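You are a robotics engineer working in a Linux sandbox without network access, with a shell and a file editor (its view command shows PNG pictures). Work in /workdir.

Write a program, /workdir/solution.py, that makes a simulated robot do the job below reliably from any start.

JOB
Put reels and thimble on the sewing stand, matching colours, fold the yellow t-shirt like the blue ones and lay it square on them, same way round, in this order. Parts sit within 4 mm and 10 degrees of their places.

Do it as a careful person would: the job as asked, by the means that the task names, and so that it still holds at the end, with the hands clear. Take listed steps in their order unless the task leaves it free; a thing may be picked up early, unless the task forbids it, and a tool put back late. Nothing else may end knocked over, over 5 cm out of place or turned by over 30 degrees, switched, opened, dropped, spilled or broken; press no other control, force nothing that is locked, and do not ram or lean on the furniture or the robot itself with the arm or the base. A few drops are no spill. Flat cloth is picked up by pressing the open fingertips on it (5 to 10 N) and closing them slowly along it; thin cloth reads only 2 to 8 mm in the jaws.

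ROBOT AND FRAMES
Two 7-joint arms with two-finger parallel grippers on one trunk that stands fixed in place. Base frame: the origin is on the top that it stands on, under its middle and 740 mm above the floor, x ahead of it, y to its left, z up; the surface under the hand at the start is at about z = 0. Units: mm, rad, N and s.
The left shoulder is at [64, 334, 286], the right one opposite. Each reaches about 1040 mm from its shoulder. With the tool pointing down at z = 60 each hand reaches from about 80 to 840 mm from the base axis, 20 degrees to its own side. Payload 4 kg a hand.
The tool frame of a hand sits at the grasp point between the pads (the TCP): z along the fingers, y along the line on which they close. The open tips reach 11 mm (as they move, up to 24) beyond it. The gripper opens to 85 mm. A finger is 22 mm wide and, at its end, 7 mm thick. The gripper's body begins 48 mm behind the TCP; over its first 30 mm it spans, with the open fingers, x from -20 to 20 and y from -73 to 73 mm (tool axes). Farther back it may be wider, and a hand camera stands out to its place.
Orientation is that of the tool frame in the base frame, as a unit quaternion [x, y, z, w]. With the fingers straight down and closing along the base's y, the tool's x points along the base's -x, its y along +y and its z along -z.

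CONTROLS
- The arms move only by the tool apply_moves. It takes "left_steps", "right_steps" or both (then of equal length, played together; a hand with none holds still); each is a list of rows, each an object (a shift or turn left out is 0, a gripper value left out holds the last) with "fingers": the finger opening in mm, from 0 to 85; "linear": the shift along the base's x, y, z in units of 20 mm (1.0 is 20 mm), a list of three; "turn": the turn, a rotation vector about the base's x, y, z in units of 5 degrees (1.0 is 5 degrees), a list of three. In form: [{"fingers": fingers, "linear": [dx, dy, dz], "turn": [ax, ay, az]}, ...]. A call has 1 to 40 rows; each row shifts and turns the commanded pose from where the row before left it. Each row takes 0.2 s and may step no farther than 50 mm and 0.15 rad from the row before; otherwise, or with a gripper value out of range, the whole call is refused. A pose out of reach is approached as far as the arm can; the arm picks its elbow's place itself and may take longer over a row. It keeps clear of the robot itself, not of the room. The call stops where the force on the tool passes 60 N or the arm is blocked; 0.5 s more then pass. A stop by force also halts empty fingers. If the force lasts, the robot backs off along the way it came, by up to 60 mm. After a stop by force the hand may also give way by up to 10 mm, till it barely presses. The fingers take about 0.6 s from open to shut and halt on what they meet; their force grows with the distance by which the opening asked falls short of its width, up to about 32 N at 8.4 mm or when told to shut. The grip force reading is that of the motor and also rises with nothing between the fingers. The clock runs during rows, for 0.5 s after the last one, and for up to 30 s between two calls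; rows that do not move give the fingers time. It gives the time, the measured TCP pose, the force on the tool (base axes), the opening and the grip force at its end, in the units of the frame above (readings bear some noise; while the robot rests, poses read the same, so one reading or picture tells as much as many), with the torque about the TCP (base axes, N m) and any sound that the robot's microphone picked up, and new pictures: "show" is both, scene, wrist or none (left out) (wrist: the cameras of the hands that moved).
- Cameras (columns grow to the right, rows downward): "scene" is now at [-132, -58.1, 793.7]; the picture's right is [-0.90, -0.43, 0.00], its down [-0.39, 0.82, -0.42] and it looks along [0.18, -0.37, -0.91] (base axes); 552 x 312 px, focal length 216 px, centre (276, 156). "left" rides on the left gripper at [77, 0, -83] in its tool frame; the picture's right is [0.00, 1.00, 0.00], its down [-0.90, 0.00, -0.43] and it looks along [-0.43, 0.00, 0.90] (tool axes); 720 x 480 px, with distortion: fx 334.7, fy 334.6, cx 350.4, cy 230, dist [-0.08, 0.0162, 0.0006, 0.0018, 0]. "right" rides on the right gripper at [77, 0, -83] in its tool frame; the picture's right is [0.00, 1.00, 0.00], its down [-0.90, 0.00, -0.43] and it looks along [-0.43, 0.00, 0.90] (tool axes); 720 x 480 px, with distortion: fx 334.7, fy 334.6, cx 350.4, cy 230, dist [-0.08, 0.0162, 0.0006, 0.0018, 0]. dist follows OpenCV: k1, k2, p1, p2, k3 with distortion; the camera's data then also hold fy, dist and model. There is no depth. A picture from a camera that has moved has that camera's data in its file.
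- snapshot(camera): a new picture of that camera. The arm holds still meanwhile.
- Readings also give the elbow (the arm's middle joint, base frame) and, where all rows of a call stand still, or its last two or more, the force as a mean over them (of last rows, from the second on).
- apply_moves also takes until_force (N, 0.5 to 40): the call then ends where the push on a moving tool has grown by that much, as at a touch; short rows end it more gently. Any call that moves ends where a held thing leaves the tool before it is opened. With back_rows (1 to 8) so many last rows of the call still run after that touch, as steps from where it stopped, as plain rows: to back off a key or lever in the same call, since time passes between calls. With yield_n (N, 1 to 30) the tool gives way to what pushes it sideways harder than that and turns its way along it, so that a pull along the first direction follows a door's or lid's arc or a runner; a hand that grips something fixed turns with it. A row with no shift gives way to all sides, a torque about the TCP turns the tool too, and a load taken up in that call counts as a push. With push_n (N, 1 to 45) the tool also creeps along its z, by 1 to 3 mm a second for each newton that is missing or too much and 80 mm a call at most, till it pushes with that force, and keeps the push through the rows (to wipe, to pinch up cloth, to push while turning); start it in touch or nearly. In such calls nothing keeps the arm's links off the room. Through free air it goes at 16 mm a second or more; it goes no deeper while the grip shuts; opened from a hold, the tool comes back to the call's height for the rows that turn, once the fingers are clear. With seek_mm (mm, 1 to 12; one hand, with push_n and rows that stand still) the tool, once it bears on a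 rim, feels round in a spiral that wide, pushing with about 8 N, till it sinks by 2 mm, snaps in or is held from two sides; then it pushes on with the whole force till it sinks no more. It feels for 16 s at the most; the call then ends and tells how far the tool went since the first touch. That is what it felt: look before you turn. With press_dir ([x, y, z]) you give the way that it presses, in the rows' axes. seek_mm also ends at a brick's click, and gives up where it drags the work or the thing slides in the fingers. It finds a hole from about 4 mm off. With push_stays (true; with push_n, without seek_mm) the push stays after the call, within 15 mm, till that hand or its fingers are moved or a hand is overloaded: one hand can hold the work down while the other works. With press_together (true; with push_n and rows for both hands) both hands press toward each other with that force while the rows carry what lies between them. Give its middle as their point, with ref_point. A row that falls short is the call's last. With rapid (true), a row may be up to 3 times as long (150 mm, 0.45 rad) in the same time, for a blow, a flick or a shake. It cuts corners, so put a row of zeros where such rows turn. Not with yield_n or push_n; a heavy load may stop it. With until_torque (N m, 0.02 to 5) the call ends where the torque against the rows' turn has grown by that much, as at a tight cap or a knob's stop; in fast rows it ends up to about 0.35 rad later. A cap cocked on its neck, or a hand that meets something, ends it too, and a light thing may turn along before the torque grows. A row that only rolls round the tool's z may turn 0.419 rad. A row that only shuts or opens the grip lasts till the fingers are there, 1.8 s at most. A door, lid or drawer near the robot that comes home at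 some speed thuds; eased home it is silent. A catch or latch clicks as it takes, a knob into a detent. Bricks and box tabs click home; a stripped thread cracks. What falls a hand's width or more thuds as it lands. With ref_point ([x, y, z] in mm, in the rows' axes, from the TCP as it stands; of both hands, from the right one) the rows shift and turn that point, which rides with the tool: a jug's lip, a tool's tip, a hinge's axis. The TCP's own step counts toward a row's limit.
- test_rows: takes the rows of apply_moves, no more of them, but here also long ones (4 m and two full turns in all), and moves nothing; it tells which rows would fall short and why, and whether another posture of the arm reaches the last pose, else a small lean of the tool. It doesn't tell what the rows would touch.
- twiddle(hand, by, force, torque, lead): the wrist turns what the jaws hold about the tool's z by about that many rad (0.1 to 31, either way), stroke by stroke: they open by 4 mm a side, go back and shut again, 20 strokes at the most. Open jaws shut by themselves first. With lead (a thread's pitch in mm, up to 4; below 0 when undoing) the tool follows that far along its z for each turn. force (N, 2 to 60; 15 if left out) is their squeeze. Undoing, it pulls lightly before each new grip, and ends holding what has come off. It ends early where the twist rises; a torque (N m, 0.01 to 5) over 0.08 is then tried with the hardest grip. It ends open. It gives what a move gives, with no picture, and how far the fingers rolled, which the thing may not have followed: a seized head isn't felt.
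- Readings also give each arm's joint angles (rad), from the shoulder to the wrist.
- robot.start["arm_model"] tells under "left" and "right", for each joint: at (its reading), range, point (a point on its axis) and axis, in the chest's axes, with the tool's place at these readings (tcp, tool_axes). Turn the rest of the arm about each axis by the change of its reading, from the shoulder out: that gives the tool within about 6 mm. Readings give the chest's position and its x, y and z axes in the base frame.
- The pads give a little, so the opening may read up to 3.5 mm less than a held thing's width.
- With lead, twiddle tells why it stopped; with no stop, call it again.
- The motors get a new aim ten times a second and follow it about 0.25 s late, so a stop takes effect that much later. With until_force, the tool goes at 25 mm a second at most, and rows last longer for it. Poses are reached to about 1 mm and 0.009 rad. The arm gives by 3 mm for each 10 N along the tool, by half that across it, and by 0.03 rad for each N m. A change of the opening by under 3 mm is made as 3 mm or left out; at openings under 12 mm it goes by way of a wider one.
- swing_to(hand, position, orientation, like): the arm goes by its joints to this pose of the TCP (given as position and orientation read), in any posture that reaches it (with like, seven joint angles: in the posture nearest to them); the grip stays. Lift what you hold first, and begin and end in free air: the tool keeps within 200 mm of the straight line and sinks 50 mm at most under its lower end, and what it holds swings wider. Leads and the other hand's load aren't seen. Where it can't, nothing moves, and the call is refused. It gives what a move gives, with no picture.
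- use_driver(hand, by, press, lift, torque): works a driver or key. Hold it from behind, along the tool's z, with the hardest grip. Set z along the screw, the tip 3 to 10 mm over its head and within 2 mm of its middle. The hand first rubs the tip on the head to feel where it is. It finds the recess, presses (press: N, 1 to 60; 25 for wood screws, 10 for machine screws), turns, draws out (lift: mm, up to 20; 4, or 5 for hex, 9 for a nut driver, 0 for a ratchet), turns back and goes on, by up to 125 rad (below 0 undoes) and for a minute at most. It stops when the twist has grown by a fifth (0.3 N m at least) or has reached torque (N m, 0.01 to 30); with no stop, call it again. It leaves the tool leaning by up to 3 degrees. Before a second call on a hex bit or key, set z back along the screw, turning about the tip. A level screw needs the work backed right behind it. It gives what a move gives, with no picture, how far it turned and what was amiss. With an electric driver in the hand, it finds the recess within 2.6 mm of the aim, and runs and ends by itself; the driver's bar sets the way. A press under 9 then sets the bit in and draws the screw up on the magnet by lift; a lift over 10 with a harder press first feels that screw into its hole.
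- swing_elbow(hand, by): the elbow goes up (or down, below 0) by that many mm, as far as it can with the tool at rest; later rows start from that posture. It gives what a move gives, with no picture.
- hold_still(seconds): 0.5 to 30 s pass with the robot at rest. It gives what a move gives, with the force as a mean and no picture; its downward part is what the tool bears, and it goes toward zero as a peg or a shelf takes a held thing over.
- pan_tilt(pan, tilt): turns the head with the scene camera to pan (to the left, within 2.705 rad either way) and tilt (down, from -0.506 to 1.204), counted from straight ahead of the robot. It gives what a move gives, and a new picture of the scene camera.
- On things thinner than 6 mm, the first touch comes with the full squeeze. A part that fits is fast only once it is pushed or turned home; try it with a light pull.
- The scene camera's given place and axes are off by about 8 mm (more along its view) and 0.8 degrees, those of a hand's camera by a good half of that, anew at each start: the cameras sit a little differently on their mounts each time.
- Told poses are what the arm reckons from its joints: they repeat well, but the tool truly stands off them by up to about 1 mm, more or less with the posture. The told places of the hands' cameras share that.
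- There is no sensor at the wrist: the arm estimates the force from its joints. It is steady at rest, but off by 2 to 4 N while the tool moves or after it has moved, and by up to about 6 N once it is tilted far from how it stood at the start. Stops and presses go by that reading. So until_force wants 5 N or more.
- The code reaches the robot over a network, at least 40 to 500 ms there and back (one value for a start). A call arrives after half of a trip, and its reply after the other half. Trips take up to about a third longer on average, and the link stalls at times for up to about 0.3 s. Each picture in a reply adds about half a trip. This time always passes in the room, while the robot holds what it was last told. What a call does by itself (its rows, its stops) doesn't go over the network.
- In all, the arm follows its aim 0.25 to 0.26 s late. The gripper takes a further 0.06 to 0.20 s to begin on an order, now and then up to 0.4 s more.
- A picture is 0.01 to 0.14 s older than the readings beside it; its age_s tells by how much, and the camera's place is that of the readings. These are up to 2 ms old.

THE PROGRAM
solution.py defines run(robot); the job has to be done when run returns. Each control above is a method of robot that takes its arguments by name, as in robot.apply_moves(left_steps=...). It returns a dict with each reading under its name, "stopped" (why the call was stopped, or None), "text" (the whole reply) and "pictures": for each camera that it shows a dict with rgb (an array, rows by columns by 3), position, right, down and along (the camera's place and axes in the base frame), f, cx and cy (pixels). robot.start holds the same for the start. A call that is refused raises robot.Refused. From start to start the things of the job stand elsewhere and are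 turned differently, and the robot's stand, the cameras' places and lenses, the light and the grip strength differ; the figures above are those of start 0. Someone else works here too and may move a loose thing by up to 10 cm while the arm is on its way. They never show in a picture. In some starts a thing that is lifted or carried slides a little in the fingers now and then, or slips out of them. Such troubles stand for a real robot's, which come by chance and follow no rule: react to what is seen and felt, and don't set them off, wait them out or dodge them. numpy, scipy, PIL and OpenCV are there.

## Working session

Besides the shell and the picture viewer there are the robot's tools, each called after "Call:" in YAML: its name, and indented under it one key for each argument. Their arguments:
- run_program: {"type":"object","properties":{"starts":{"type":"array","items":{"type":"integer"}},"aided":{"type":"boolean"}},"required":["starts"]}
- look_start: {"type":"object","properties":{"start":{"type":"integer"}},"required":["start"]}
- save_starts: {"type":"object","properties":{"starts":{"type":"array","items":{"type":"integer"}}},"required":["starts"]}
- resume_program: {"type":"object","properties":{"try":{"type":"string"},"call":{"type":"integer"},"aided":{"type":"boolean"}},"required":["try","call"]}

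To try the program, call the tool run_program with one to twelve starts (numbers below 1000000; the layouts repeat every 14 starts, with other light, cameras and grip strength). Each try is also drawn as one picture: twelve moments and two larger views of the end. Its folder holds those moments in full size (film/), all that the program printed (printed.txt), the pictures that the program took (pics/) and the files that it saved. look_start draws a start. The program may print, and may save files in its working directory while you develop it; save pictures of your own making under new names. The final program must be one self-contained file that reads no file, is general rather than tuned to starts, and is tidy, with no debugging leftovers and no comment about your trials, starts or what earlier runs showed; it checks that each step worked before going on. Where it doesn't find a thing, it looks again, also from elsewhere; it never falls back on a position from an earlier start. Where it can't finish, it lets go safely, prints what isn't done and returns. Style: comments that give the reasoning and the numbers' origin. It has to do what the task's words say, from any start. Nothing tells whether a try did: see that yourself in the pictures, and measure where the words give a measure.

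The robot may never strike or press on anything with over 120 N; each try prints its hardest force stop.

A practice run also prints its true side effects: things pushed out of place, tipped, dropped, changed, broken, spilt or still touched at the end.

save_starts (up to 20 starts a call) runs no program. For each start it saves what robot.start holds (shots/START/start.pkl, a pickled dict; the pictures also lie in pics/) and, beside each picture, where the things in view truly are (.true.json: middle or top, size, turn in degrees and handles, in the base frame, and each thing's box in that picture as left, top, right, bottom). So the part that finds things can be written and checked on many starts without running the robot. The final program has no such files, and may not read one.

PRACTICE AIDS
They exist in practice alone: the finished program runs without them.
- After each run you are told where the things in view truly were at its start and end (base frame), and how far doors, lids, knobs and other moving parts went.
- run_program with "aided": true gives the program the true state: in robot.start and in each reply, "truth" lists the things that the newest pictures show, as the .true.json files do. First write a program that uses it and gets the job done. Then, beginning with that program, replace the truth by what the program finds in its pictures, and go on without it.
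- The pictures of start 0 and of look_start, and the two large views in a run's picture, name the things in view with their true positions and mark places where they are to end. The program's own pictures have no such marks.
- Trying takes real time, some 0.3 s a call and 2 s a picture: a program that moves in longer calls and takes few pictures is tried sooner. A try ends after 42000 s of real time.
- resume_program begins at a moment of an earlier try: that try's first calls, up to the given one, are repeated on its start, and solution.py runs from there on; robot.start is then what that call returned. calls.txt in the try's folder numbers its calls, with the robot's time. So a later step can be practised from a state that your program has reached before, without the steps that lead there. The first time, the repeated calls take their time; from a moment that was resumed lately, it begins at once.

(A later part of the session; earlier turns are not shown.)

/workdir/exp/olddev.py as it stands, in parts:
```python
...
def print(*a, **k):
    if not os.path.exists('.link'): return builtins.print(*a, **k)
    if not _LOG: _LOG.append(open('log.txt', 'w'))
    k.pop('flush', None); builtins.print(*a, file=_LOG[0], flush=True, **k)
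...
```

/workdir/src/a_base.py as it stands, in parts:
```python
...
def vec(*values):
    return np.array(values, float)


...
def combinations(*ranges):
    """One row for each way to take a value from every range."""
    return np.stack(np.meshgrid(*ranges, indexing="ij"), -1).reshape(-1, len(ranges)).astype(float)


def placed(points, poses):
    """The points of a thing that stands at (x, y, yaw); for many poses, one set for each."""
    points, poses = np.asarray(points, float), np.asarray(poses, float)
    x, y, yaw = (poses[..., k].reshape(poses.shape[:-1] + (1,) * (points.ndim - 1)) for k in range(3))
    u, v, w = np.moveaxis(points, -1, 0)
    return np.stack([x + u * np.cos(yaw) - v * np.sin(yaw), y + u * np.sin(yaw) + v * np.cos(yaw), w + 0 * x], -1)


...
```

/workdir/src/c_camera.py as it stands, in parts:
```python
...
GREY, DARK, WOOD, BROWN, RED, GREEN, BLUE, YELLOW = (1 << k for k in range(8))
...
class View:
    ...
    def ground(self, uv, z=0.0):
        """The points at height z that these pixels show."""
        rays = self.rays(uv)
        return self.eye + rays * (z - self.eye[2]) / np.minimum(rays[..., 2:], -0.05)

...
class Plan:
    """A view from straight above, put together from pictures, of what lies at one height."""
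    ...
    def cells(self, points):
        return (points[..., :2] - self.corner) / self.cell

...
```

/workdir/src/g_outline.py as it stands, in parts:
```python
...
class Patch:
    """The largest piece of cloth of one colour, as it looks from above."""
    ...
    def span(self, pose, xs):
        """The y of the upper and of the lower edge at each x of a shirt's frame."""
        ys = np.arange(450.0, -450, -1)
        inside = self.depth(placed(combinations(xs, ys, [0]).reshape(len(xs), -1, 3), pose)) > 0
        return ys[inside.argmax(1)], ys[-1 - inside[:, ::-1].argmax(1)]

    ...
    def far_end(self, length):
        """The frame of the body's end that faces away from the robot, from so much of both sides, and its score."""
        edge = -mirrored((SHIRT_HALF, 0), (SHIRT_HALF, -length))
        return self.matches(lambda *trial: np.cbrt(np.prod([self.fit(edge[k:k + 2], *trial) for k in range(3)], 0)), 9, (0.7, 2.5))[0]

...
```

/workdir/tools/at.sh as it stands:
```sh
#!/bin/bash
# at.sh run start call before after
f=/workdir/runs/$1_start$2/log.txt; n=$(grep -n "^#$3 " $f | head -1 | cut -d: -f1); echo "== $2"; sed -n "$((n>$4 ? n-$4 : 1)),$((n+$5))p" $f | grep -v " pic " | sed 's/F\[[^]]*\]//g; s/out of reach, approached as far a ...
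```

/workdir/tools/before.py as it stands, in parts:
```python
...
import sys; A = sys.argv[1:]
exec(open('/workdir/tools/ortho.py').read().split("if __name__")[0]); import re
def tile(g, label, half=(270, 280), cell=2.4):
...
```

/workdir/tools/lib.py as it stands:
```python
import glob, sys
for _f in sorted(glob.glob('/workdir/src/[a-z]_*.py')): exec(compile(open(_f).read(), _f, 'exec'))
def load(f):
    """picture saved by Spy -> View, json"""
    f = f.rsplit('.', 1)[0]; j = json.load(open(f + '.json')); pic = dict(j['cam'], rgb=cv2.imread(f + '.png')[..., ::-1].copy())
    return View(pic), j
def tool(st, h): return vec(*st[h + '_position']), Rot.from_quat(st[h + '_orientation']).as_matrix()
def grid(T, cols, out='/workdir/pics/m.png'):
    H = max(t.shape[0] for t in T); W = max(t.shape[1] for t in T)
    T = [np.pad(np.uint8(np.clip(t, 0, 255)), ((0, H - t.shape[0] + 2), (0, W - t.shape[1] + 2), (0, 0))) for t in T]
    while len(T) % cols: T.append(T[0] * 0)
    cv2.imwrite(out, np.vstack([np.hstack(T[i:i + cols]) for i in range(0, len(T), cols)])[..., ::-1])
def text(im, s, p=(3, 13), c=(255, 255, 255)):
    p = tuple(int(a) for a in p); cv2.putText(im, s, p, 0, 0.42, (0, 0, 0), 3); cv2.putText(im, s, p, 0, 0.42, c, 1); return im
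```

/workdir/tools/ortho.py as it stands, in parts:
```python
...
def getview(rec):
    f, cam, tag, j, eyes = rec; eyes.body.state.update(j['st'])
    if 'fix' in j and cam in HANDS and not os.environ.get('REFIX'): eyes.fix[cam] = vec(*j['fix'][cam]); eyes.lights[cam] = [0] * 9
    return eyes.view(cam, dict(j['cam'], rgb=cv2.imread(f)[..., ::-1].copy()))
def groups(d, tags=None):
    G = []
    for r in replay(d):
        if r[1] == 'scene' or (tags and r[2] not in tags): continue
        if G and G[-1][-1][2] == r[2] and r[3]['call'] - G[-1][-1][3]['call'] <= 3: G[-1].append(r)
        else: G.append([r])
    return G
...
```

View /workdir/pics/m.png

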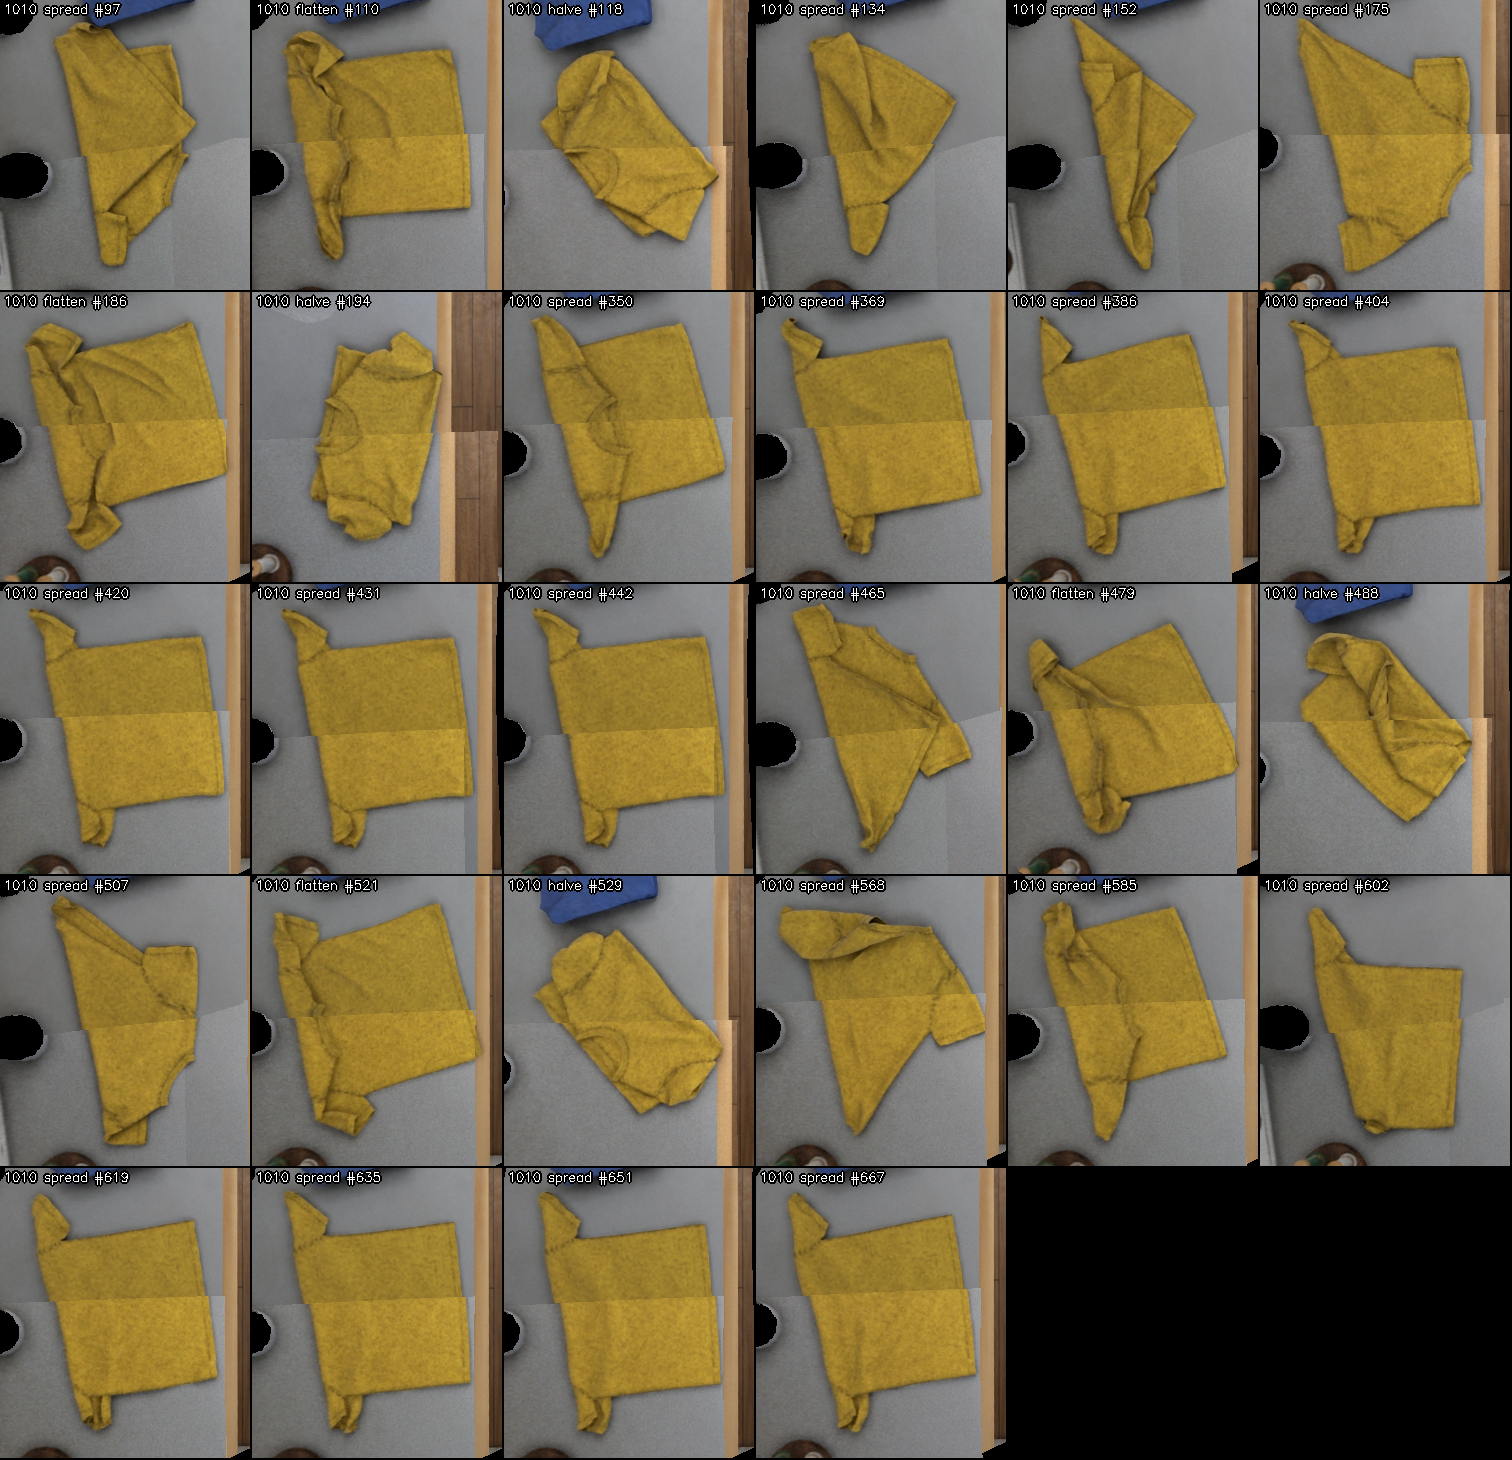

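```bash
cd /workdir && HALF=250,290 CELL=2.3 COLS=7 python3 tools/ortho.py 028 spread,flatten,halve 1018; grep -E "STAGE|COLLAR|LENGTH|HEM|HALVED|CUFFS" runs/028_start1018/log.txt | sed 's/\[[^]]*\]//g' | tr -s ' ' | tr '\n' ' ' | sed 's/STAGE/\n/g' | cut -c1-170;  grep -E "HALVED" runs/028_start1010/log.txt | sed -n 1,5p
```

```text
 
 push 151  
 grab 196  
 spread 686  LENGTH 516  HALVED 0.59 390.0 45.0  COLLAR 1.78 0.005; 1.16 0.005; 0.61 0.003; 0.59 -0.008; 0.58 -0.000; 0.57 -0.002;  
 flatten 1141  CUFFS -1 {'left': , 'right': }  LENGTH 441  HALVED 0.79 297.0 5.0  COLLAR 0.58 0.005; 0.55 0.014;  HEM 0.77 107236.0  
 spread 1508  LENGTH 479  HALVED 0.78 318.0 3.0  COLLAR 0.68 -0.003; 0.60 -0.002; 0.57 -0.001;  HEM 0.78 111432.0  
 halve 1948  HALVED 0.69 209.0 3.0 0.006 -9.0  COLLAR 1.02 0.000; 0.71 -0.000; 0.66 -0.001; 0.66 0.004; 0.61 0.001; 0.57 0.000;  
 flatten 2278  CUFFS -1 {'left': , 'right': }  
 spread 2366  LENGTH 527  HALVED 0.44 252.0 21.0  COLLAR 1.53 0.005; 0.69 -0.005; 0.61 -0.006; 0.57 0.028;  HEM 0.37 87900.0  
 flatten 2735  CUFFS 1 {'right': }  
 spread 2917  LENGTH 514  HALVED 0.45 208.0 19.0  COLLAR 0.70 -0.000; 0.69 -0.007; 0.67 0.006; 0.65 0.010;  HEM 0.3 69624.0  
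 spread 3244  LENGTH 439  HALVED 0.65 310.0 3.0  COLLAR 0.70 0.003; 0.62 -0.002;  HEM 0.63 99196.0  
 spread 3629  LENGTH 539  HALVED 0.37 239.0 16.0  COLLAR 1.75 0.041; 1.07 0.040; 0.62 0.001; 0.56 -0.001;  HEM 0.31 87076.0  
 flatten 3956  CUFFS 1 {'left': , 'right': }  
 spread 3984  LENGTH 557  HALVED 0.44 253.0 16.0  COLLAR 1.87 0.005; 0.97 0.005; 0.57 0.001; 0.57 0.008; 0.56 -0.002; 0.55 -0.001;  
 flatten 4218  CUFFS -1 {'left': , 'right': }  LENGTH 416  HALVED 0.82 336.0 12.0  COLLAR 0.83 -0.001;  HEM 0.76 119360.0  
 halve 4587  HALVED 0.85 220.0 4.0 0.044 6.0  
 finish 4871  
 grab 5316  
 spread 5555  LENGTH 553  HALVED 0.49 275.0 15.0  COLLAR 1.64 0.041; 1.14 0.035; 0.67 -0.001; 0.63 -0.001; 0.58 0.006;  HEM 0.34 102452.0  
 flatten 5772  CUFFS 1 {'left': , 'right': }  
 spread 5790  LENGTH 545  HALVED 0.51 208.0 17.0  COLLAR 1.56 0.002; 0.75 0.004; 0.71 0.000; 0.66 0.002;  
 flatten 6073  CUFFS -1 {'left': , 'right': }  LENGTH 392  HALVED 0.73 327.0 3.0  COLLAR 0.70 0.007; 0.59 -0.001;  HEM 0.55 102600.0  
 spread 6338  LENGTH 524  HALVED 0.49 255.0 46.0  COLLAR 1.70 0.047; 1.05 0.040; 0.60 -0.000; 0.57 -0.005;  HEM 0.33 75964.0  
 flatten 6567  CUFFS 1 {'left': , 'right': }  
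 spread 6618  LENGTH 548  HALVED 0.5 402.0 54.0  COLLAR 1.67 0.003; 0.73 -0.001; 0.70 -0.004; 0.66 0.003; 0.60 -0.004;  
 flatten 6897  CUFFS -1 {'left': , 'right': }  LENGTH 378  HALVED 0.8 349.0 6.0  COLLAR 0.76 -0.002; 0.62 0.003; 0.61 -0.009; 0.55 -0.010;  HEM 0.78 122740.0  
 halve 7130  HALVED 0.81 216.0 2.0 0.047 18.0  
 finish 7362  
 pat 7865  
 grab 8056  
 spread 8375  LENGTH 270  HALVED 0.4 218.0 51.0  COLLAR 0.66 -0.010; 0.60 -0.007; 0.60 -0.008; 0.59 0.021;  HEM 0.35 67852.0  
 spread 8727  LENGTH 487  HALVED 0.35 214.0 14.0  COLLAR 0.72 -0.011; 0.62 -0.001; 0.60 -0.002; 0.58 0.009;  HEM 0.3 84764.0  
 spread 8960  LENGTH 451  HALVED 0.39 213.0 16.0  COLLAR 0.71 0.012; 0.64 -0.002; 0.62 0.007; 0.56 0.000; 0.56 0.013;  HEM 0.37 77888.0  
 spread 9259  LENGTH 495  HALVED 0.38 211.0 11.0  COLLAR 0.63 -0.002; 0.59 -0.010; 0.57 -0.003;  HEM 0.3 77840.0  
 spread 9672  LENGTH 504  HALVED 0.49 194.0 12.0  COLLAR 0.63 0.007; 0.59 0.012; 0.55 0.000;  HEM 0.34 72828.0  
 spread 10070  LENGTH 480  HALVED 0.46 178.0 18.0  COLLAR 0.65 0.003; 0.57 0.004;  HEM 0.32 67996.0  
 spread 10648  LENGTH 447  
 grab 10975  
 spread 11250  LENGTH 469  
 grab 11534  
 spread 11793  LENGTH 424  HALVED 0.53 159.0 21.0  COLLAR 0.69 -0.005;  HEM 0.26 57840.0  
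 spread 12283  LENGTH 517  HALVED 0.45 187.0 39.0  COLLAR 1.53 0.026; 0.88 0.022; 0.65 0.003; 0.58 0.001;  HEM 0.29 70468.0  
 flatten 12594  CUFFS 1 {'left': , 'right': }  
 spread 12661  LENGTH 558  HALVED 0.5 218.0 16.0  COLLAR 1.49 0.000; 1.05 -0.002; 0.74 -0.004; 0.62 0.002;  
 flatten 12986  CUFFS -1 {'left': , 'right': }  LENGTH 403  HALVED 0.89 308.0 2.0  COLLAR 0.61 -0.002; 0.56 -0.004;  HEM 0.86 105956.0  
 spread 13296  LENGTH 490  HALVED 0.76 291.0 2.0  COLLAR 0.74 -0.002;  HEM 0.81 103192.0  
 spread 13604  LENGTH 526  HALVED 0.51 317.0 59.0  COLLAR 1.71 0.002; 0.81 0.001; 0.77 0.003; 0.67 -0.005; 0.61 -0.002;  
 flatten 13996  CUFFS -1 {'left': }  
 spread 14022  LENGTH 518  HALVED 0.82 317.0 2.0  COLLAR 0.67 -0.002; 0.66 -0.000; 0.66 -0.003;  HEM 0.82 106968.0  
 spread 14448  LENGTH 537  HALVED 0.56 334.0 52.0  COLLAR 1.72 0.042; 0.76 -0.000; 0.62 0.010; 0.59 -0.001;  HEM 0.41 83204.0  
 flatten 14926  CUFFS 1 {'right': }  
 spread 15015 
   HALVED 0.36 159.0 21.0
   HALVED 0.77 322.0 5.0
   HALVED 0.39 209.0 4.0 0.03 24.0
   HALVED 0.36 203.0 12.0
   HALVED 0.34 288.0 19.0
```

View /workdir/pics/m.png

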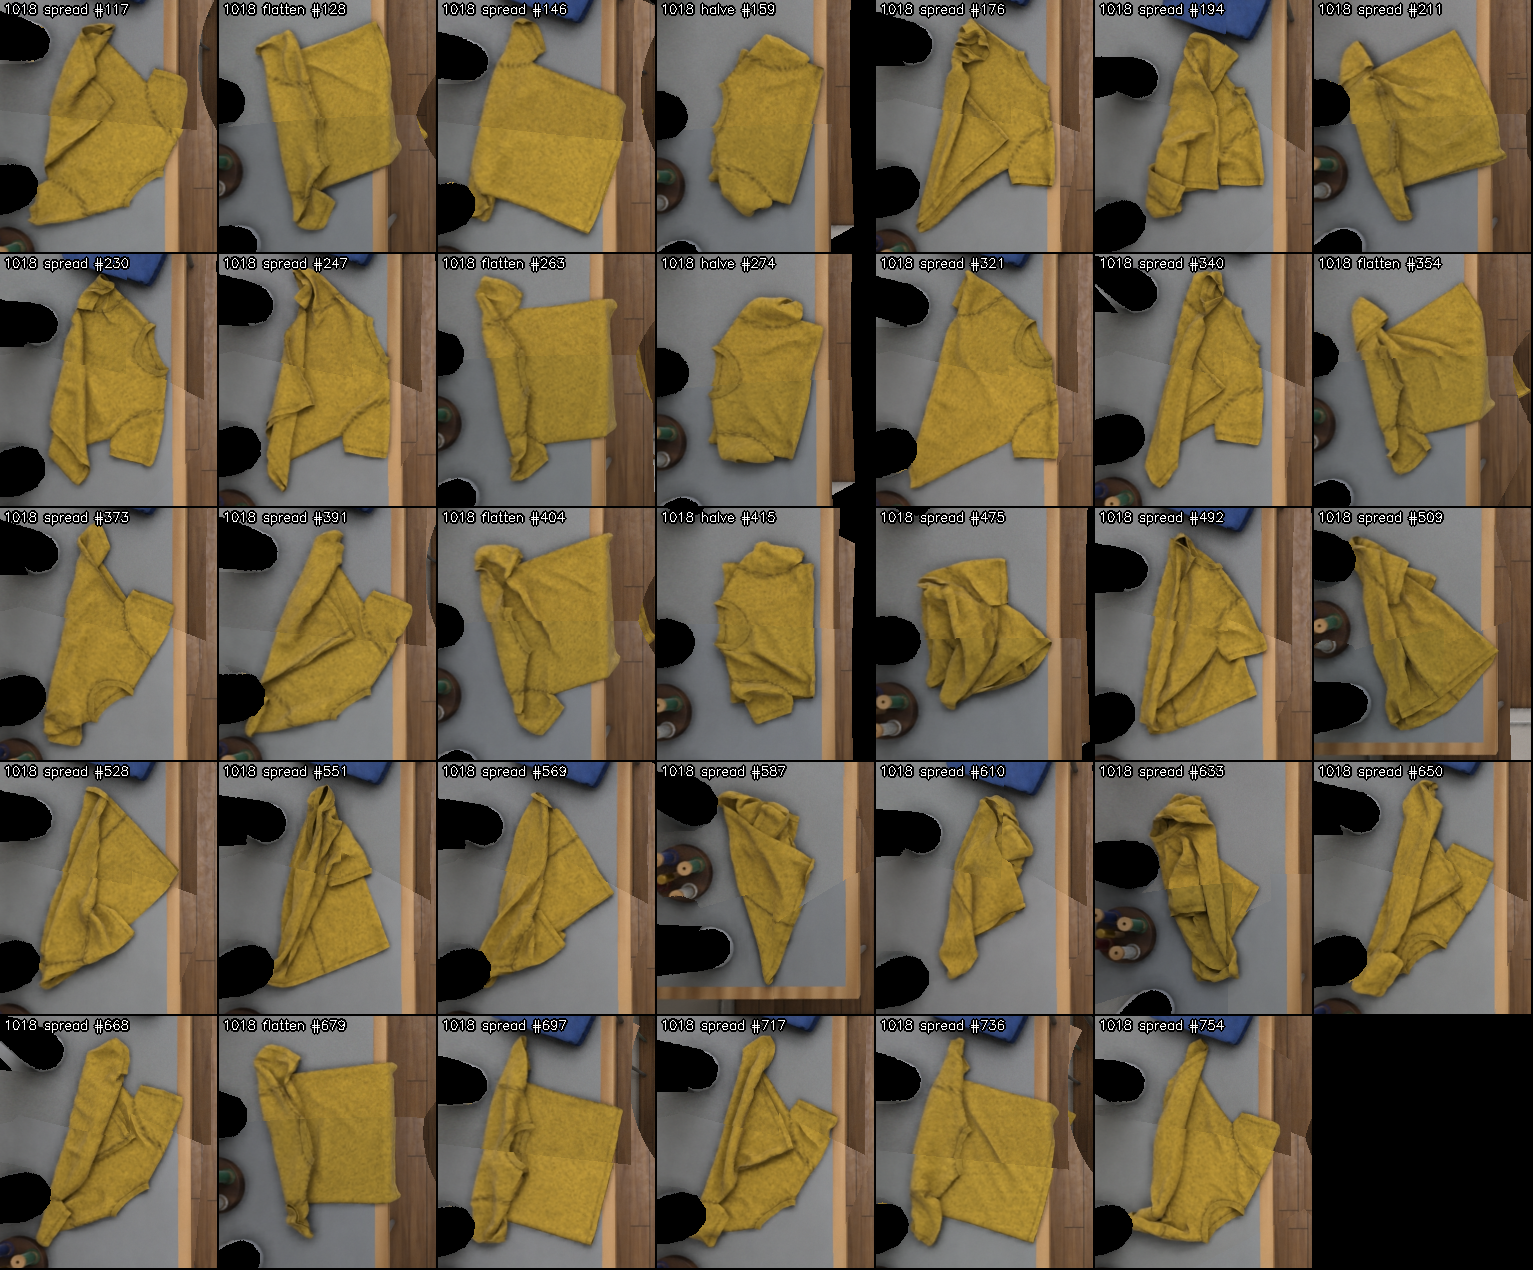

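```bash
cd /workdir && cat > /tmp/a.py <<'E'
__name__='x'
exec(open('/workdir/tools/ortho.py').read())
T=[]
for g in groups('/workdir/runs/028_start1018', ['flatten']):
    if g[0][3]['call'] not in (128,679,263): continue
    V=[getview(r) for r in g]; b=g[0][3]['brink']
    p=Patch(V[:2],np.mean([v.ground(vec(350,200)) for v in V[:2]],0),YELLOW,brink=b); P=Patch(V,p.middle,YELLOW,brink=b)
    W=[]
    for v in V:
        w=copy(v); w.colour=v.rgb*(130/np.median(v.rgb[np.abs(v.colour).max(2)<.1],0)).astype(np.float32); W.append(w)
    pl=Plan(W,p.middle,260,1.0,4,brink=b); im=np.uint8(np.clip(pl.colour,0,255)).copy()
    pose,val=P.far_end(180)
    for q in pl.cells(placed(combinations((-158,-115,0,115,158),(0,25,120,215,302),[0]),pose)): cv2.circle(im,(int(q[0]),int(q[1])),2,(255,0,0),-1)
    T.append(text(im[::-1].copy(),str(g[0][3]['call'])+f' {len(V)} {b:.0f}')); print(P.span(pose,[-115,-60,0,60,115]))
    T.append(cv2.resize(V[-1].rgb,(520,347)))
grid(T[::2]+T[1::2],3)
E
python3 /tmp/a.py; W=200 tools/at.sh 028 1018 292 17 0; W=200 tools/at.sh 028 1018 430 15 0; W=200 tools/at.sh 028 1029 275 16 0
```

```text
(array([326., 317., 303., 295., 284.]), array([ 1.,  4.,  4., -1., -4.]))
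(array([333., 336., 336., 339., 348.]), array([-8., -3.,  3.,  4., -7.]))
(array([290., 300., 312., 331., 337.]), array([3., 1., 1., 2., 0.]))
== 1018
   STAGE finish 4871
   CHOSEN 12.2 [1.6 1.6] [280.9  60.7  -1.8] [297.7 580.5  -1.9]
#277 take 21 t893 +11.1 r7 l:[428,29,218] w46.5  q[1.0,0.5,0.5,1.6,-0.2,1.2,-0.3] r:[133,92,217] w46.5  q[1.3,0.4,-0.2,1.7,0.1,1.1,-1.7]  
#278 pinch 5 t895 +2.5 r1 l:[356,45,56] w46.5  q[0.9,0.7,0.3,1.8,-0.4,0.9,-0.1] r:[206,76,57] w46.5  q[1.3,0.6,-0.0,1.9,0.4,0.6,-1.9]  
#279 pinch 12 t900 +5.2 r46 l:[356,44,34] w4.8  q[0.9,0.8,0.3,1.8,-0.4,0.9,-0.1] r:[207,76,33] w6.4  q[1.3,0.7,-0.0,1.9,0.4,0.6,-1.9]  
#280 lay 15 t906 +5.2 r47 l:[339,64,357] w4.8  q[1.0,0.2,0.6,1.5,-0.4,1.6,-0.9] r:[215,-17,359] w6.0  q[0.3,0.2,-1.0,1.5,0.2,1.5,-0.9]  
#281 raise_elbow:swing_elbow 0 t907 +1.5 r12 r:[215,-17,359] w6.0  q[0.5,0.2,-0.7,1.5,0.1,1.5,-0.8]  ['right hand : row 1']
#282 lay 14 t911 +3.8 r31 l:[397,357,428] w4.4  q[0.1,0.3,0.8,1.4,-0.6,2.0,0.6] r:[256,326,430] w6.0  q[1.1,0.8,-0.6,0.4,0.2,1.6,-1.3]  
#283 raise_elbow:swing_elbow 0 t912 +1.4 r13 r:[255,326,430] w6.0  q[1.1,0.8,-0.4,0.4,0.0,1.6,-1.2]  ['right hand : row 1']
#284 lay 14 t916 +3.9 r36 l:[386,638,417] w4.4  q[-0.5,0.3,0.8,1.3,-0.7,1.7,1.7] r:[266,667,398] w5.3  q[1.2,1.5,-1.8,0.4,0.2,0.0,-0.8]  
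#285 raise_elbow:swing_elbow 0 t918 +1.9 r18 l:[386,638,416] w4.4  q[-0.7,0.3,0.6,1.3,-0.6,1.6,1.6]  ['left hand : row 1']
#286 raise_elbow:swing_elbow 0 t924 +5.5 r55 r:[266,667,399] w5.3  q[1.2,1.5,-1.8,0.4,0.1,0.0,-0.8]  ['right hand : row 1']
#287 lay 16 t928 +4.7 r47 l:[323,463,292] w4.4  q[-0.6,0.5,0.5,1.7,-0.6,1.9,1.7] r:[194,490,294] w5.3  q[0.9,1.0,-0.7,1.0,-0.1,0.5,-1.6]  
#288 raise_elbow:swing_elbow 0 t930 +2.2 r22 r:[193,489,292] w5.3  q[1.1,0.9,-0.3,1.0,-0.8,0.6,-1.2]  ['right hand : row 1']
#289 lay 15 t935 +4.1 r49 l:[362,559,78] w3.9  q[-0.7,0.7,0.4,1.9,-0.8,1.1,2.0] r:[227,593,77] w5.3  q[1.4,1.3,0.3,0.6,-0.7,0.4,-1.5]  
#290 let_go 1 t937 +2.1 r26 l:[361,560,79] w29.9  q[-0.7,0.7,0.4,1.9,-0.8,1.1,2.0] r:[226,593,78] w29.9  q[1.4,1.3,0.2,0.6,-0.7,0.4,-1.5]  
#291 let_go 3 t938 +1.4 r14 l:[352,580,152] w29.9  q[-0.7,0.6,0.5,1.8,-0.7,1.2,1.9] r:[220,556,137] w29.9  q[1.4,1.1,0.2,0.9,-0.7,0.3,-1.4]  
#292 lay 11 t942 +3.8 r2 l:[300,720,317] w29.9  q[-0.6,0.4,0.6,1.4,-0.2,1.4,1.2] r:[297,415,317] w29.9  q[1.3,1.0,0.3,0.4,-0.3,1.4,-1.2]  
== 1018
   PILE [162.8 559.9  69.4] 0.63
   STAGE finish 7362
   CHOSEN 11.2 [1.6 1.6] [259.5 127.8  -1.6] [295.3 582.8  -1.9]
#418 take 22 t1387 +11.2 r6 l:[409,129,218] w46.0  q[0.7,0.3,0.2,1.8,-0.1,1.1,-0.4] r:[109,127,216] w46.5  q[1.5,0.4,0.1,1.6,-0.0,1.1,-1.4]  
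#419 pinch 5 t1389 +1.9 r1 l:[338,129,56] w46.0  q[0.6,0.6,0.1,2.1,-0.3,0.7,-0.3] r:[181,127,56] w46.5  q[1.6,0.7,0.2,1.8,0.2,0.6,-1.6]  
#420 pinch 12 t1394 +4.8 r54 l:[338,129,32] w3.2  q[0.6,0.6,0.1,2.1,-0.3,0.6,-0.3] r:[182,127,34] w6.4  q[1.6,0.7,0.2,1.8,0.2,0.6,-1.6]  
#421 lay 12 t1398 +3.8 r38 l:[325,125,444] w3.2  q[0.7,0.2,0.3,1.2,-0.3,2.0,-1.0] r:[196,46,444] w6.0  q[1.2,0.2,-0.2,1.2,0.1,1.8,-0.7]  
#422 lay 11 t1401 +3.4 r43 l:[380,447,427] w3.2  q[-0.3,0.2,0.6,1.4,-0.6,1.9,0.9] r:[240,427,424] w5.3  q[1.1,0.9,-0.2,0.4,-0.3,1.3,-1.3]  
#423 lay 11 t1405 +3.6 r35 l:[385,640,417] w2.8  q[-0.6,0.3,0.7,1.3,-0.7,1.7,1.6] r:[259,670,398] w4.8  q[1.2,1.5,-1.9,0.4,-0.2,0.0,-0.4]  
#424 raise_elbow:swing_elbow 0 t1411 +6.4 r62 r:[258,670,398] w4.8  q[1.2,1.5,-1.9,0.4,-0.2,0.0,-0.4]  ['right hand : row 1']
#425 lay 17 t1417 +5.6 r72 l:[310,433,257] w2.8  q[-0.7,0.6,0.6,1.9,-0.6,1.8,1.7] r:[178,462,263] w4.4  q[1.3,1.0,0.1,0.6,-0.5,1.2,-1.6]  
#426 raise_elbow:swing_elbow 0 t1418 +1.2 r45 l:[309,434,257] w2.8  q[-0.7,0.5,0.4,1.9,-0.6,1.8,1.7]  ['left hand : row 1']
#427 lay 17 t1423 +4.6 r99 l:[361,563,80] w2.8  q[-0.7,0.7,0.5,1.9,-0.8,1.1,2.0] r:[222,596,78] w4.4  q[1.4,1.3,0.3,0.6,-0.7,0.4,-1.5]  
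#428 let_go 1 t1424 +1.1 r18 l:[362,563,80] w29.9  q[-0.7,0.7,0.5,1.9,-0.8,1.1,2.0] r:[221,596,78] w29.9  q[1.4,1.3,0.3,0.6,-0.7,0.4,-1.5]  
#429 let_go 3 t1425 +1.3 r13 l:[350,583,154] w29.9  q[-0.7,0.6,0.5,1.8,-0.7,1.2,1.9] r:[218,557,139] w30.4  q[1.4,1.1,0.2,0.9,-0.7,0.3,-1.4]  
#430 lay 12 t1428 +3.2 r2 l:[300,723,317] w29.9  q[-0.5,0.4,0.8,1.4,-0.3,1.4,1.3] r:[299,416,315] w30.4  q[1.3,1.0,0.3,0.4,-0.3,1.4,-1.2]  
== 1029
   CHOSEN 6.9 [-1.6 -1.6] [500.9   2.7   1.4] [200.1 -14.7  -1.3]
#260 take 17 t855 +8.8 r5 l:[354,34,217] w46.5  q[0.6,0.4,-0.3,1.7,0.1,1.0,-0.7] r:[641,-30,216] w46.5  q[0.6,0.6,0.1,1.4,0.2,0.8,-0.9]  ['hardest press of base, trunk or arm so far: 52 N', 'stops so 
#261 pinch 7 t858 +3.1 r2 l:[422,20,57] w46.5  q[0.7,0.6,-0.1,2.0,0.4,0.4,-1.0] r:[578,-14,57] w46.5  q[0.5,1.0,-0.1,1.0,-0.0,1.2,-0.7]  ['hardest press of base, trunk or arm so far: 52 N', 'stops so 
#262 pinch 12 t863 +4.6 r47 l:[422,21,33] w5.1  q[0.8,0.7,-0.0,2.0,0.4,0.3,-1.0] r:[578,-14,32] w6.3  q[0.5,1.0,-0.1,1.1,-0.0,1.1,-0.7]  ['hardest press of base, trunk or arm so far: 52 N', 'stops so 
#263 lay 13 t868 +4.7 r50 l:[418,105,441] w4.8  q[-0.1,0.3,-0.8,1.2,0.0,1.7,0.2] r:[516,-11,439] w6.0  q[0.4,0.6,-0.0,0.7,-0.3,1.7,-1.4]  ['hardest press of base, trunk or arm so far: 52 N', 'stops so
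#264 raise_elbow:swing_elbow 0 t869 +1.7 r16 l:[418,105,441] w4.8  q[0.0,0.3,-0.5,1.2,-0.0,1.7,0.3]  ['left hand : row 1', 'hardest press of base, trunk or arm so far: 52 N', 'stops so far: 2']
#265 lay 12 t873 +3.3 r35 l:[341,130,427] w4.8  q[-0.2,0.3,-0.7,1.3,-0.3,1.8,1.4] r:[274,-7,428] w5.1  q[1.0,0.2,0.0,1.2,-0.0,1.8,-2.9]  ['hardest press of base, trunk or arm so far: 52 N', 'stops so 
#266 lay 12 t876 +3.3 r33 l:[256,87,418] w4.5  q[-0.0,0.3,-0.9,1.3,-0.1,1.9,1.9] r:[118,37,407] w4.5  q[0.6,0.2,0.1,2.0,-1.1,1.6,-2.9]  ['hardest press of base, trunk or arm so far: 52 N', 'stops so f
#267 raise_elbow:swing_elbow 0 t878 +1.8 r17 l:[256,87,417] w4.5  q[0.1,0.3,-0.8,1.3,-0.2,1.9,1.9]  ['left hand : row 1', 'hardest press of base, trunk or arm so far: 52 N', 'stops so far: 2']
#268 lay 15 t882 +4.6 r55 l:[311,-114,209] w4.5  q[0.5,0.6,-0.6,1.5,0.1,1.0,1.8] r:[172,-168,206] w4.5  q[0.3,0.2,0.3,2.4,-0.6,1.2,-2.4]  ['hardest press of base, trunk or arm so far: 52 N', 'stops so
#269 raise_elbow:swing_elbow 0 t884 +2.0 r27 l:[311,-114,210] w4.5  q[0.8,0.5,-0.1,1.5,-0.2,1.0,2.1]  ['left hand : row 1', 'hardest press of base, trunk or arm so far: 52 N', 'stops so far: 2']
#270 lay 14 t888 +3.6 r49 l:[276,11,79] w4.5  q[0.5,0.5,-0.3,2.2,-0.3,0.4,2.4] r:[132,-41,80] w3.9  q[1.0,0.5,0.3,2.4,-1.2,0.7,-2.6]  ['hardest press of base, trunk or arm so far: 52 N', 'stops so far
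#271 let_go 1 t889 +1.4 r19 l:[276,12,80] w30.3  q[0.5,0.5,-0.3,2.2,-0.3,0.4,2.4] r:[132,-41,79] w30.0  q[1.0,0.5,0.3,2.4,-1.2,0.7,-2.5]  ['hardest press of base, trunk or arm so far: 52 N', 'stops so
#272 let_go 3 t891 +1.5 r12 l:[281,25,157] w30.3  q[0.5,0.3,-0.3,2.1,-0.3,0.6,2.3] r:[149,-57,153] w30.0  q[1.1,0.2,0.4,2.4,-0.8,0.8,-2.9]  ['hardest press of base, trunk or arm so far: 52 N', 'stops 
#273 lay 11 t894 +3.2 r4 l:[344,48,194] w30.3  q[0.7,0.2,0.0,2.0,-0.2,0.7,1.2] r:[201,-77,191] w30.0  q[0.9,0.3,0.3,2.1,-0.4,1.1,-2.1]  ['hardest press of base, trunk or arm so far: 52 N', 'stops so f
#274 lay 10 t898 +3.6 r2 l:[409,69,232] w30.3  q[0.9,0.3,0.3,1.7,-0.1,1.0,0.1] r:[251,-97,229] w30.0  q[0.9,0.3,0.1,1.8,-0.1,1.3,-1.3]  ['hardest press of base, trunk or arm so far: 52 N', 'stops so f
#275 lay 10 t901 +3.5 r2 l:[304,132,317] w30.3  q[1.0,0.2,0.4,1.6,-0.1,1.6,-0.6] r:[304,-162,316] w30.0  q[0.7,0.2,0.1,1.6,-0.0,1.6,-0.6]  ['hardest press of base, trunk or arm so far: 52 N', 'stops s
```

View /workdir/pics/m.png

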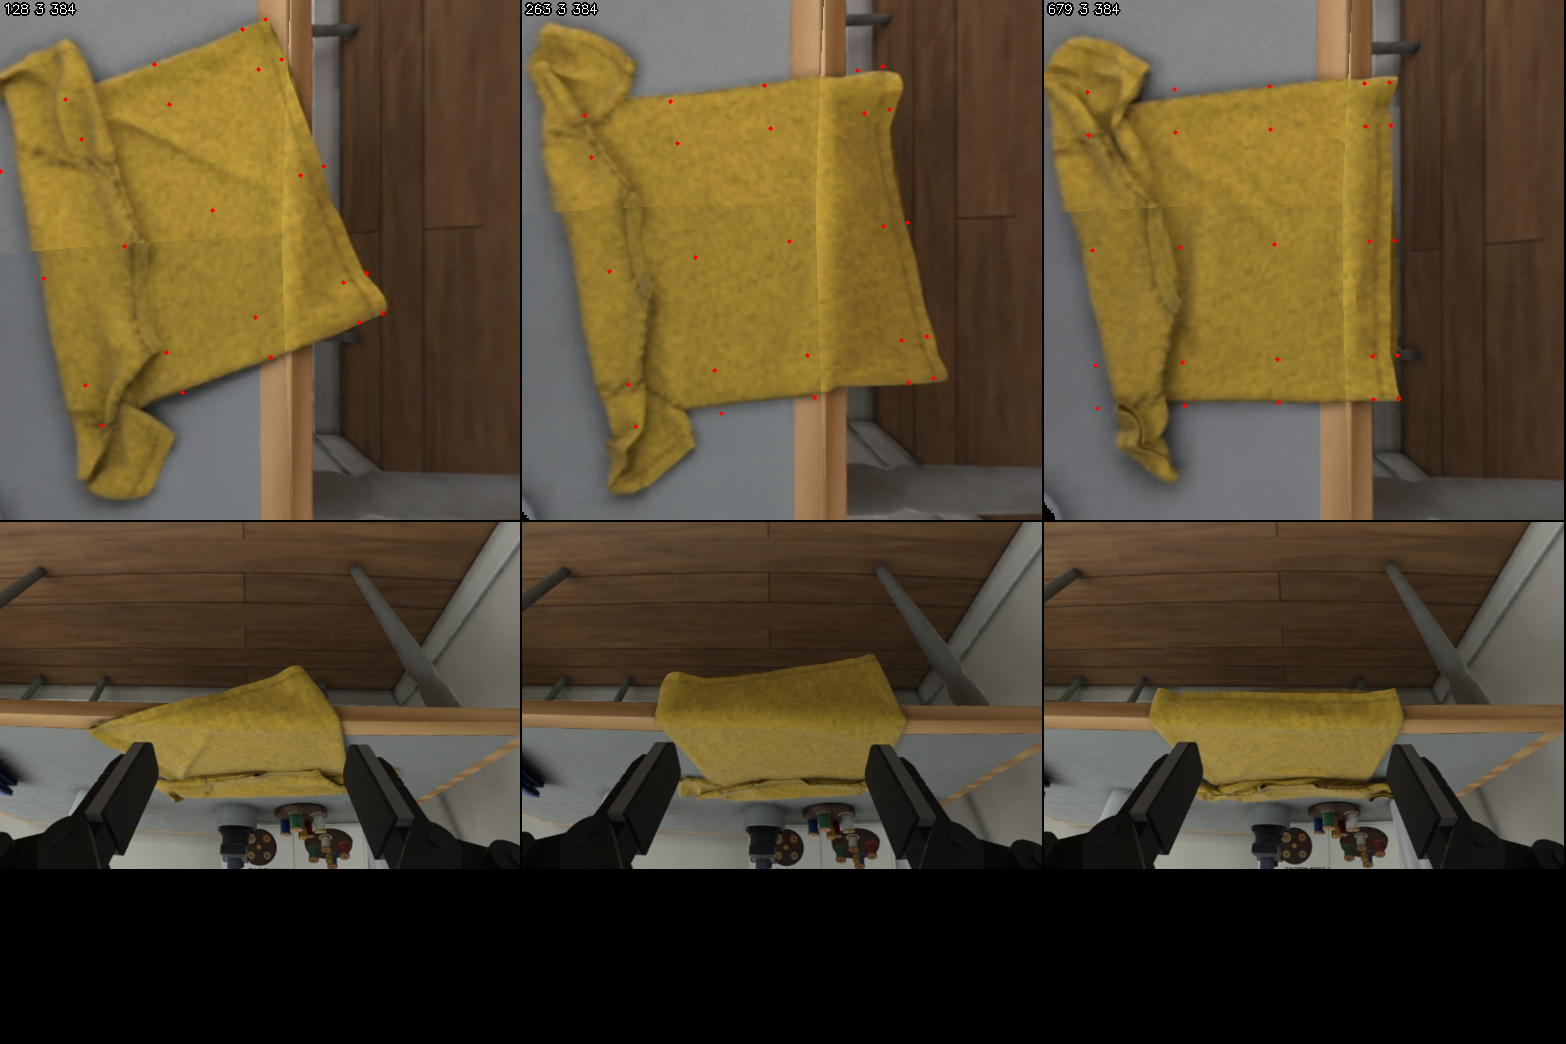

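```bash
cd /workdir && grep -l "hardest press" runs/02[4-8]_start*/log.txt; for f in $(grep -l "hardest press" runs/02[4-8]_start*/log.txt); do echo $f; grep -m1 "hardest press" $f | cut -c1-420; done; W=330 tools/at.sh 028 1029 99 6 4;  W=330 tools/at.sh 028 1029 119 2 1; grep -E "PARKING|PUSH|PILE" runs/028_start1029/log.txt runs/028_start1015/log.txt | cut -c1-260
```

```text
runs/024_start5/log.txt
runs/025_start33/log.txt
runs/028_start1029/log.txt
runs/024_start5/log.txt
#92 push 17 t228 +4.2 r3 l:[106,504,19] w85.1 F[5.2,0.9,5.3] q[-2.9,1.2,-0.6,2.4,-0.1,0.4,2.4]  ['the left upper arm leant on something, up to 39 N', 'hardest press of base, trunk or arm so far: 36 N']
runs/025_start33/log.txt
#88 push 16 t234 +5.4 r4 l:[123,509,19] w85.2 F[-0.6,0.0,-0.1] q[-2.9,1.2,-0.6,2.4,-0.0,0.3,2.3] stopped in row 16 (left hand): the arm was blocked (upper arm on something outside) ['the left upper arm leant on something, up to 118 N', 'hardest press of base, trunk or arm so far: 117 N', 'stops so far: 1']
runs/028_start1029/log.txt
#99 trail 13 t265 +3.0 r35 l:[520,-254,485] w2.1 F[2.3,0.3,1.2] q[0.4,1.0,-0.8,0.3,-0.4,1.5,-0.9] r:[559,-525,319] w85.2 F[-0.5,0.6,-0.8] q[-0.2,0.6,0.4,1.1,-0.2,1.5,0.5] stopped in row 11 (left hand): the arm was blocked ['the left forearm leant on something, up to 57 N', 'hardest press of base, trunk or arm so far: 52 N', 'stops so far: 1']
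== 1029
#94 pinch 12 t250 +4.5 r81 l:[387,-399,35] w0.9  q[1.1,1.3,-0.1,0.4,-0.1,1.1,-2.6]  
#95 pinch 1 t252 +1.6 r28 l:[387,-397,57] w30.0  q[1.1,1.3,-0.1,0.4,-0.1,1.2,-2.5]  
#96 pinch 12 t256 +3.8 r71 l:[388,-396,34] w2.1  q[1.1,1.3,-0.1,0.4,-0.1,1.2,-2.5]  
   STAGE spread 807
#97 trail 6 t258 +2.3 r37 l:[388,-396,260] w2.1  q[1.0,0.8,-0.1,0.9,-0.1,0.8,-2.7]  
#98 trail 14 t262 +3.9 r66 l:[515,-108,346] w2.1  q[0.7,0.9,-0.3,0.4,0.2,1.8,-0.8] r:[543,-336,259] w6.0  q[0.2,0.5,0.4,1.4,-0.2,1.3,0.2]  
#99 trail 13 t265 +3.0 r35 l:[520,-254,485] w2.1  q[0.4,1.0,-0.8,0.3,-0.4,1.5,-0.9] r:[559,-525,319] w85.2  q[-0.2,0.6,0.4,1.1,-0.2,1.5,0.5] stopped in row 11 (left hand): the arm was blocked ['the left forearm leant on something, up to 57 N', 'hardest press of base, trunk or arm so far: 52 N', 'stops so far: 1']
   TROUBLE stopped in row 11 (left hand): the arm was blocked; the commanded pose is now the measured one
#100 put_down 1 t267 +2.1 r19 r:[560,-524,318] w30.3  q[-0.2,0.6,0.4,1.1,-0.2,1.5,0.5]  ['the left forearm leant on something, up to 46 N', 'hardest press of base, trunk or arm so far: 52 N', 'stops so far: 1']
#101 unjam 2 t269 +1.6 r12 r:[597,-580,370] w30.3  q[-0.3,0.7,0.4,0.7,-0.2,1.8,0.6]  ['hardest press of base, trunk or arm so far: 52 N', 'stops so far: 1']
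#102 unjam:swing_to 0 t272 +2.9 r22 r:[508,-374,380] w30.3  q[-0.1,0.3,0.0,1.2,-0.0,1.6,0.0]  ['hardest press of base, trunk or arm so far: 52 N', 'stops so far: 1']
== 1029
   STAGE spread 1465
#118 trail 8 t315 +2.6 r37 l:[517,-104,346] w2.4  q[0.7,0.9,-0.2,0.4,0.2,1.9,-0.8] r:[543,-343,258] w7.2  q[-0.0,0.5,-0.0,1.4,-0.0,1.3,0.0]  ['hardest press of base, trunk or arm so far: 52 N', 'stops so far: 1']
#119 trail 13 t318 +3.0 r34 l:[521,-262,487] w2.4  q[0.4,1.0,-0.7,0.3,-0.5,1.4,-0.8] r:[560,-525,322] w85.2  q[-0.3,0.6,0.1,1.1,-0.0,1.5,0.4] stopped in row 11 (left hand): the arm was blocked ['the left forearm leant on something, up to 19 N', 'hardest press of base, trunk or arm so far: 52 N', 'stops so far: 2']
   TROUBLE stopped in row 11 (left hand): the arm was blocked; the commanded pose is now the measured one
runs/028_start1029/log.txt:   PILE [331.2 -52.8 283.2] 0.6
runs/028_start1029/log.txt:   PARKING [(np.float64(5.1), array([229. , -76.7,   0. ])), (np.float64(6.2), array([ 267.8, -242.2,    0. ])), (np.float64(34.0), array([394.5, -37.9,   0. ])), (np.float64(72.3), array([190.2,  88.8,   0. ]))]
runs/028_start1029/log.txt:   PUSH left [-4.4 -1.  -0. ] 0.0
runs/028_start1029/log.txt:   PILE [325.7 -48.8 286.3] 0.59
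runs/028_start1029/log.txt:   PUSH right [-0.1  0.3 -0. ] 0.68
runs/028_start1015/log.txt:   PILE [330.1 -48.8 283.8] 0.63
runs/028_start1015/log.txt:   PARKING [(np.float64(16.2), array([228.2, -73.9,   0. ])), (np.float64(6.8), array([ 268.8, -239. ,    0. ])), (np.float64(42.4), array([393.2, -33.2,   0. ])), (np.float64(60.2), array([187.5,  91.2,   0. ]))]
runs/028_start1015/log.txt:   PUSH right [  40.6 -165.1    0. ] 0.01
runs/028_start1015/log.txt:   PILE [ 370.8 -204.8  283.2] 0.63
runs/028_start1015/log.txt:   PUSH right [ 2.3 -9.7  0. ] 0.01
runs/028_start1015/log.txt:   PILE [ 369.8 -203.2  284.1] 0.62
runs/028_start1015/log.txt:   PILE [ 370.4 -205.1  282.9] 0.63
runs/028_start1015/log.txt:   PILE [ 370.8 -206.   282.5] 0.62
runs/028_start1015/log.txt:   PILE [ 369.7 -206.2  282.1] 0.62
runs/028_start1015/log.txt:   PILE [ 369.8 -202.9  284.2] 0.63
```

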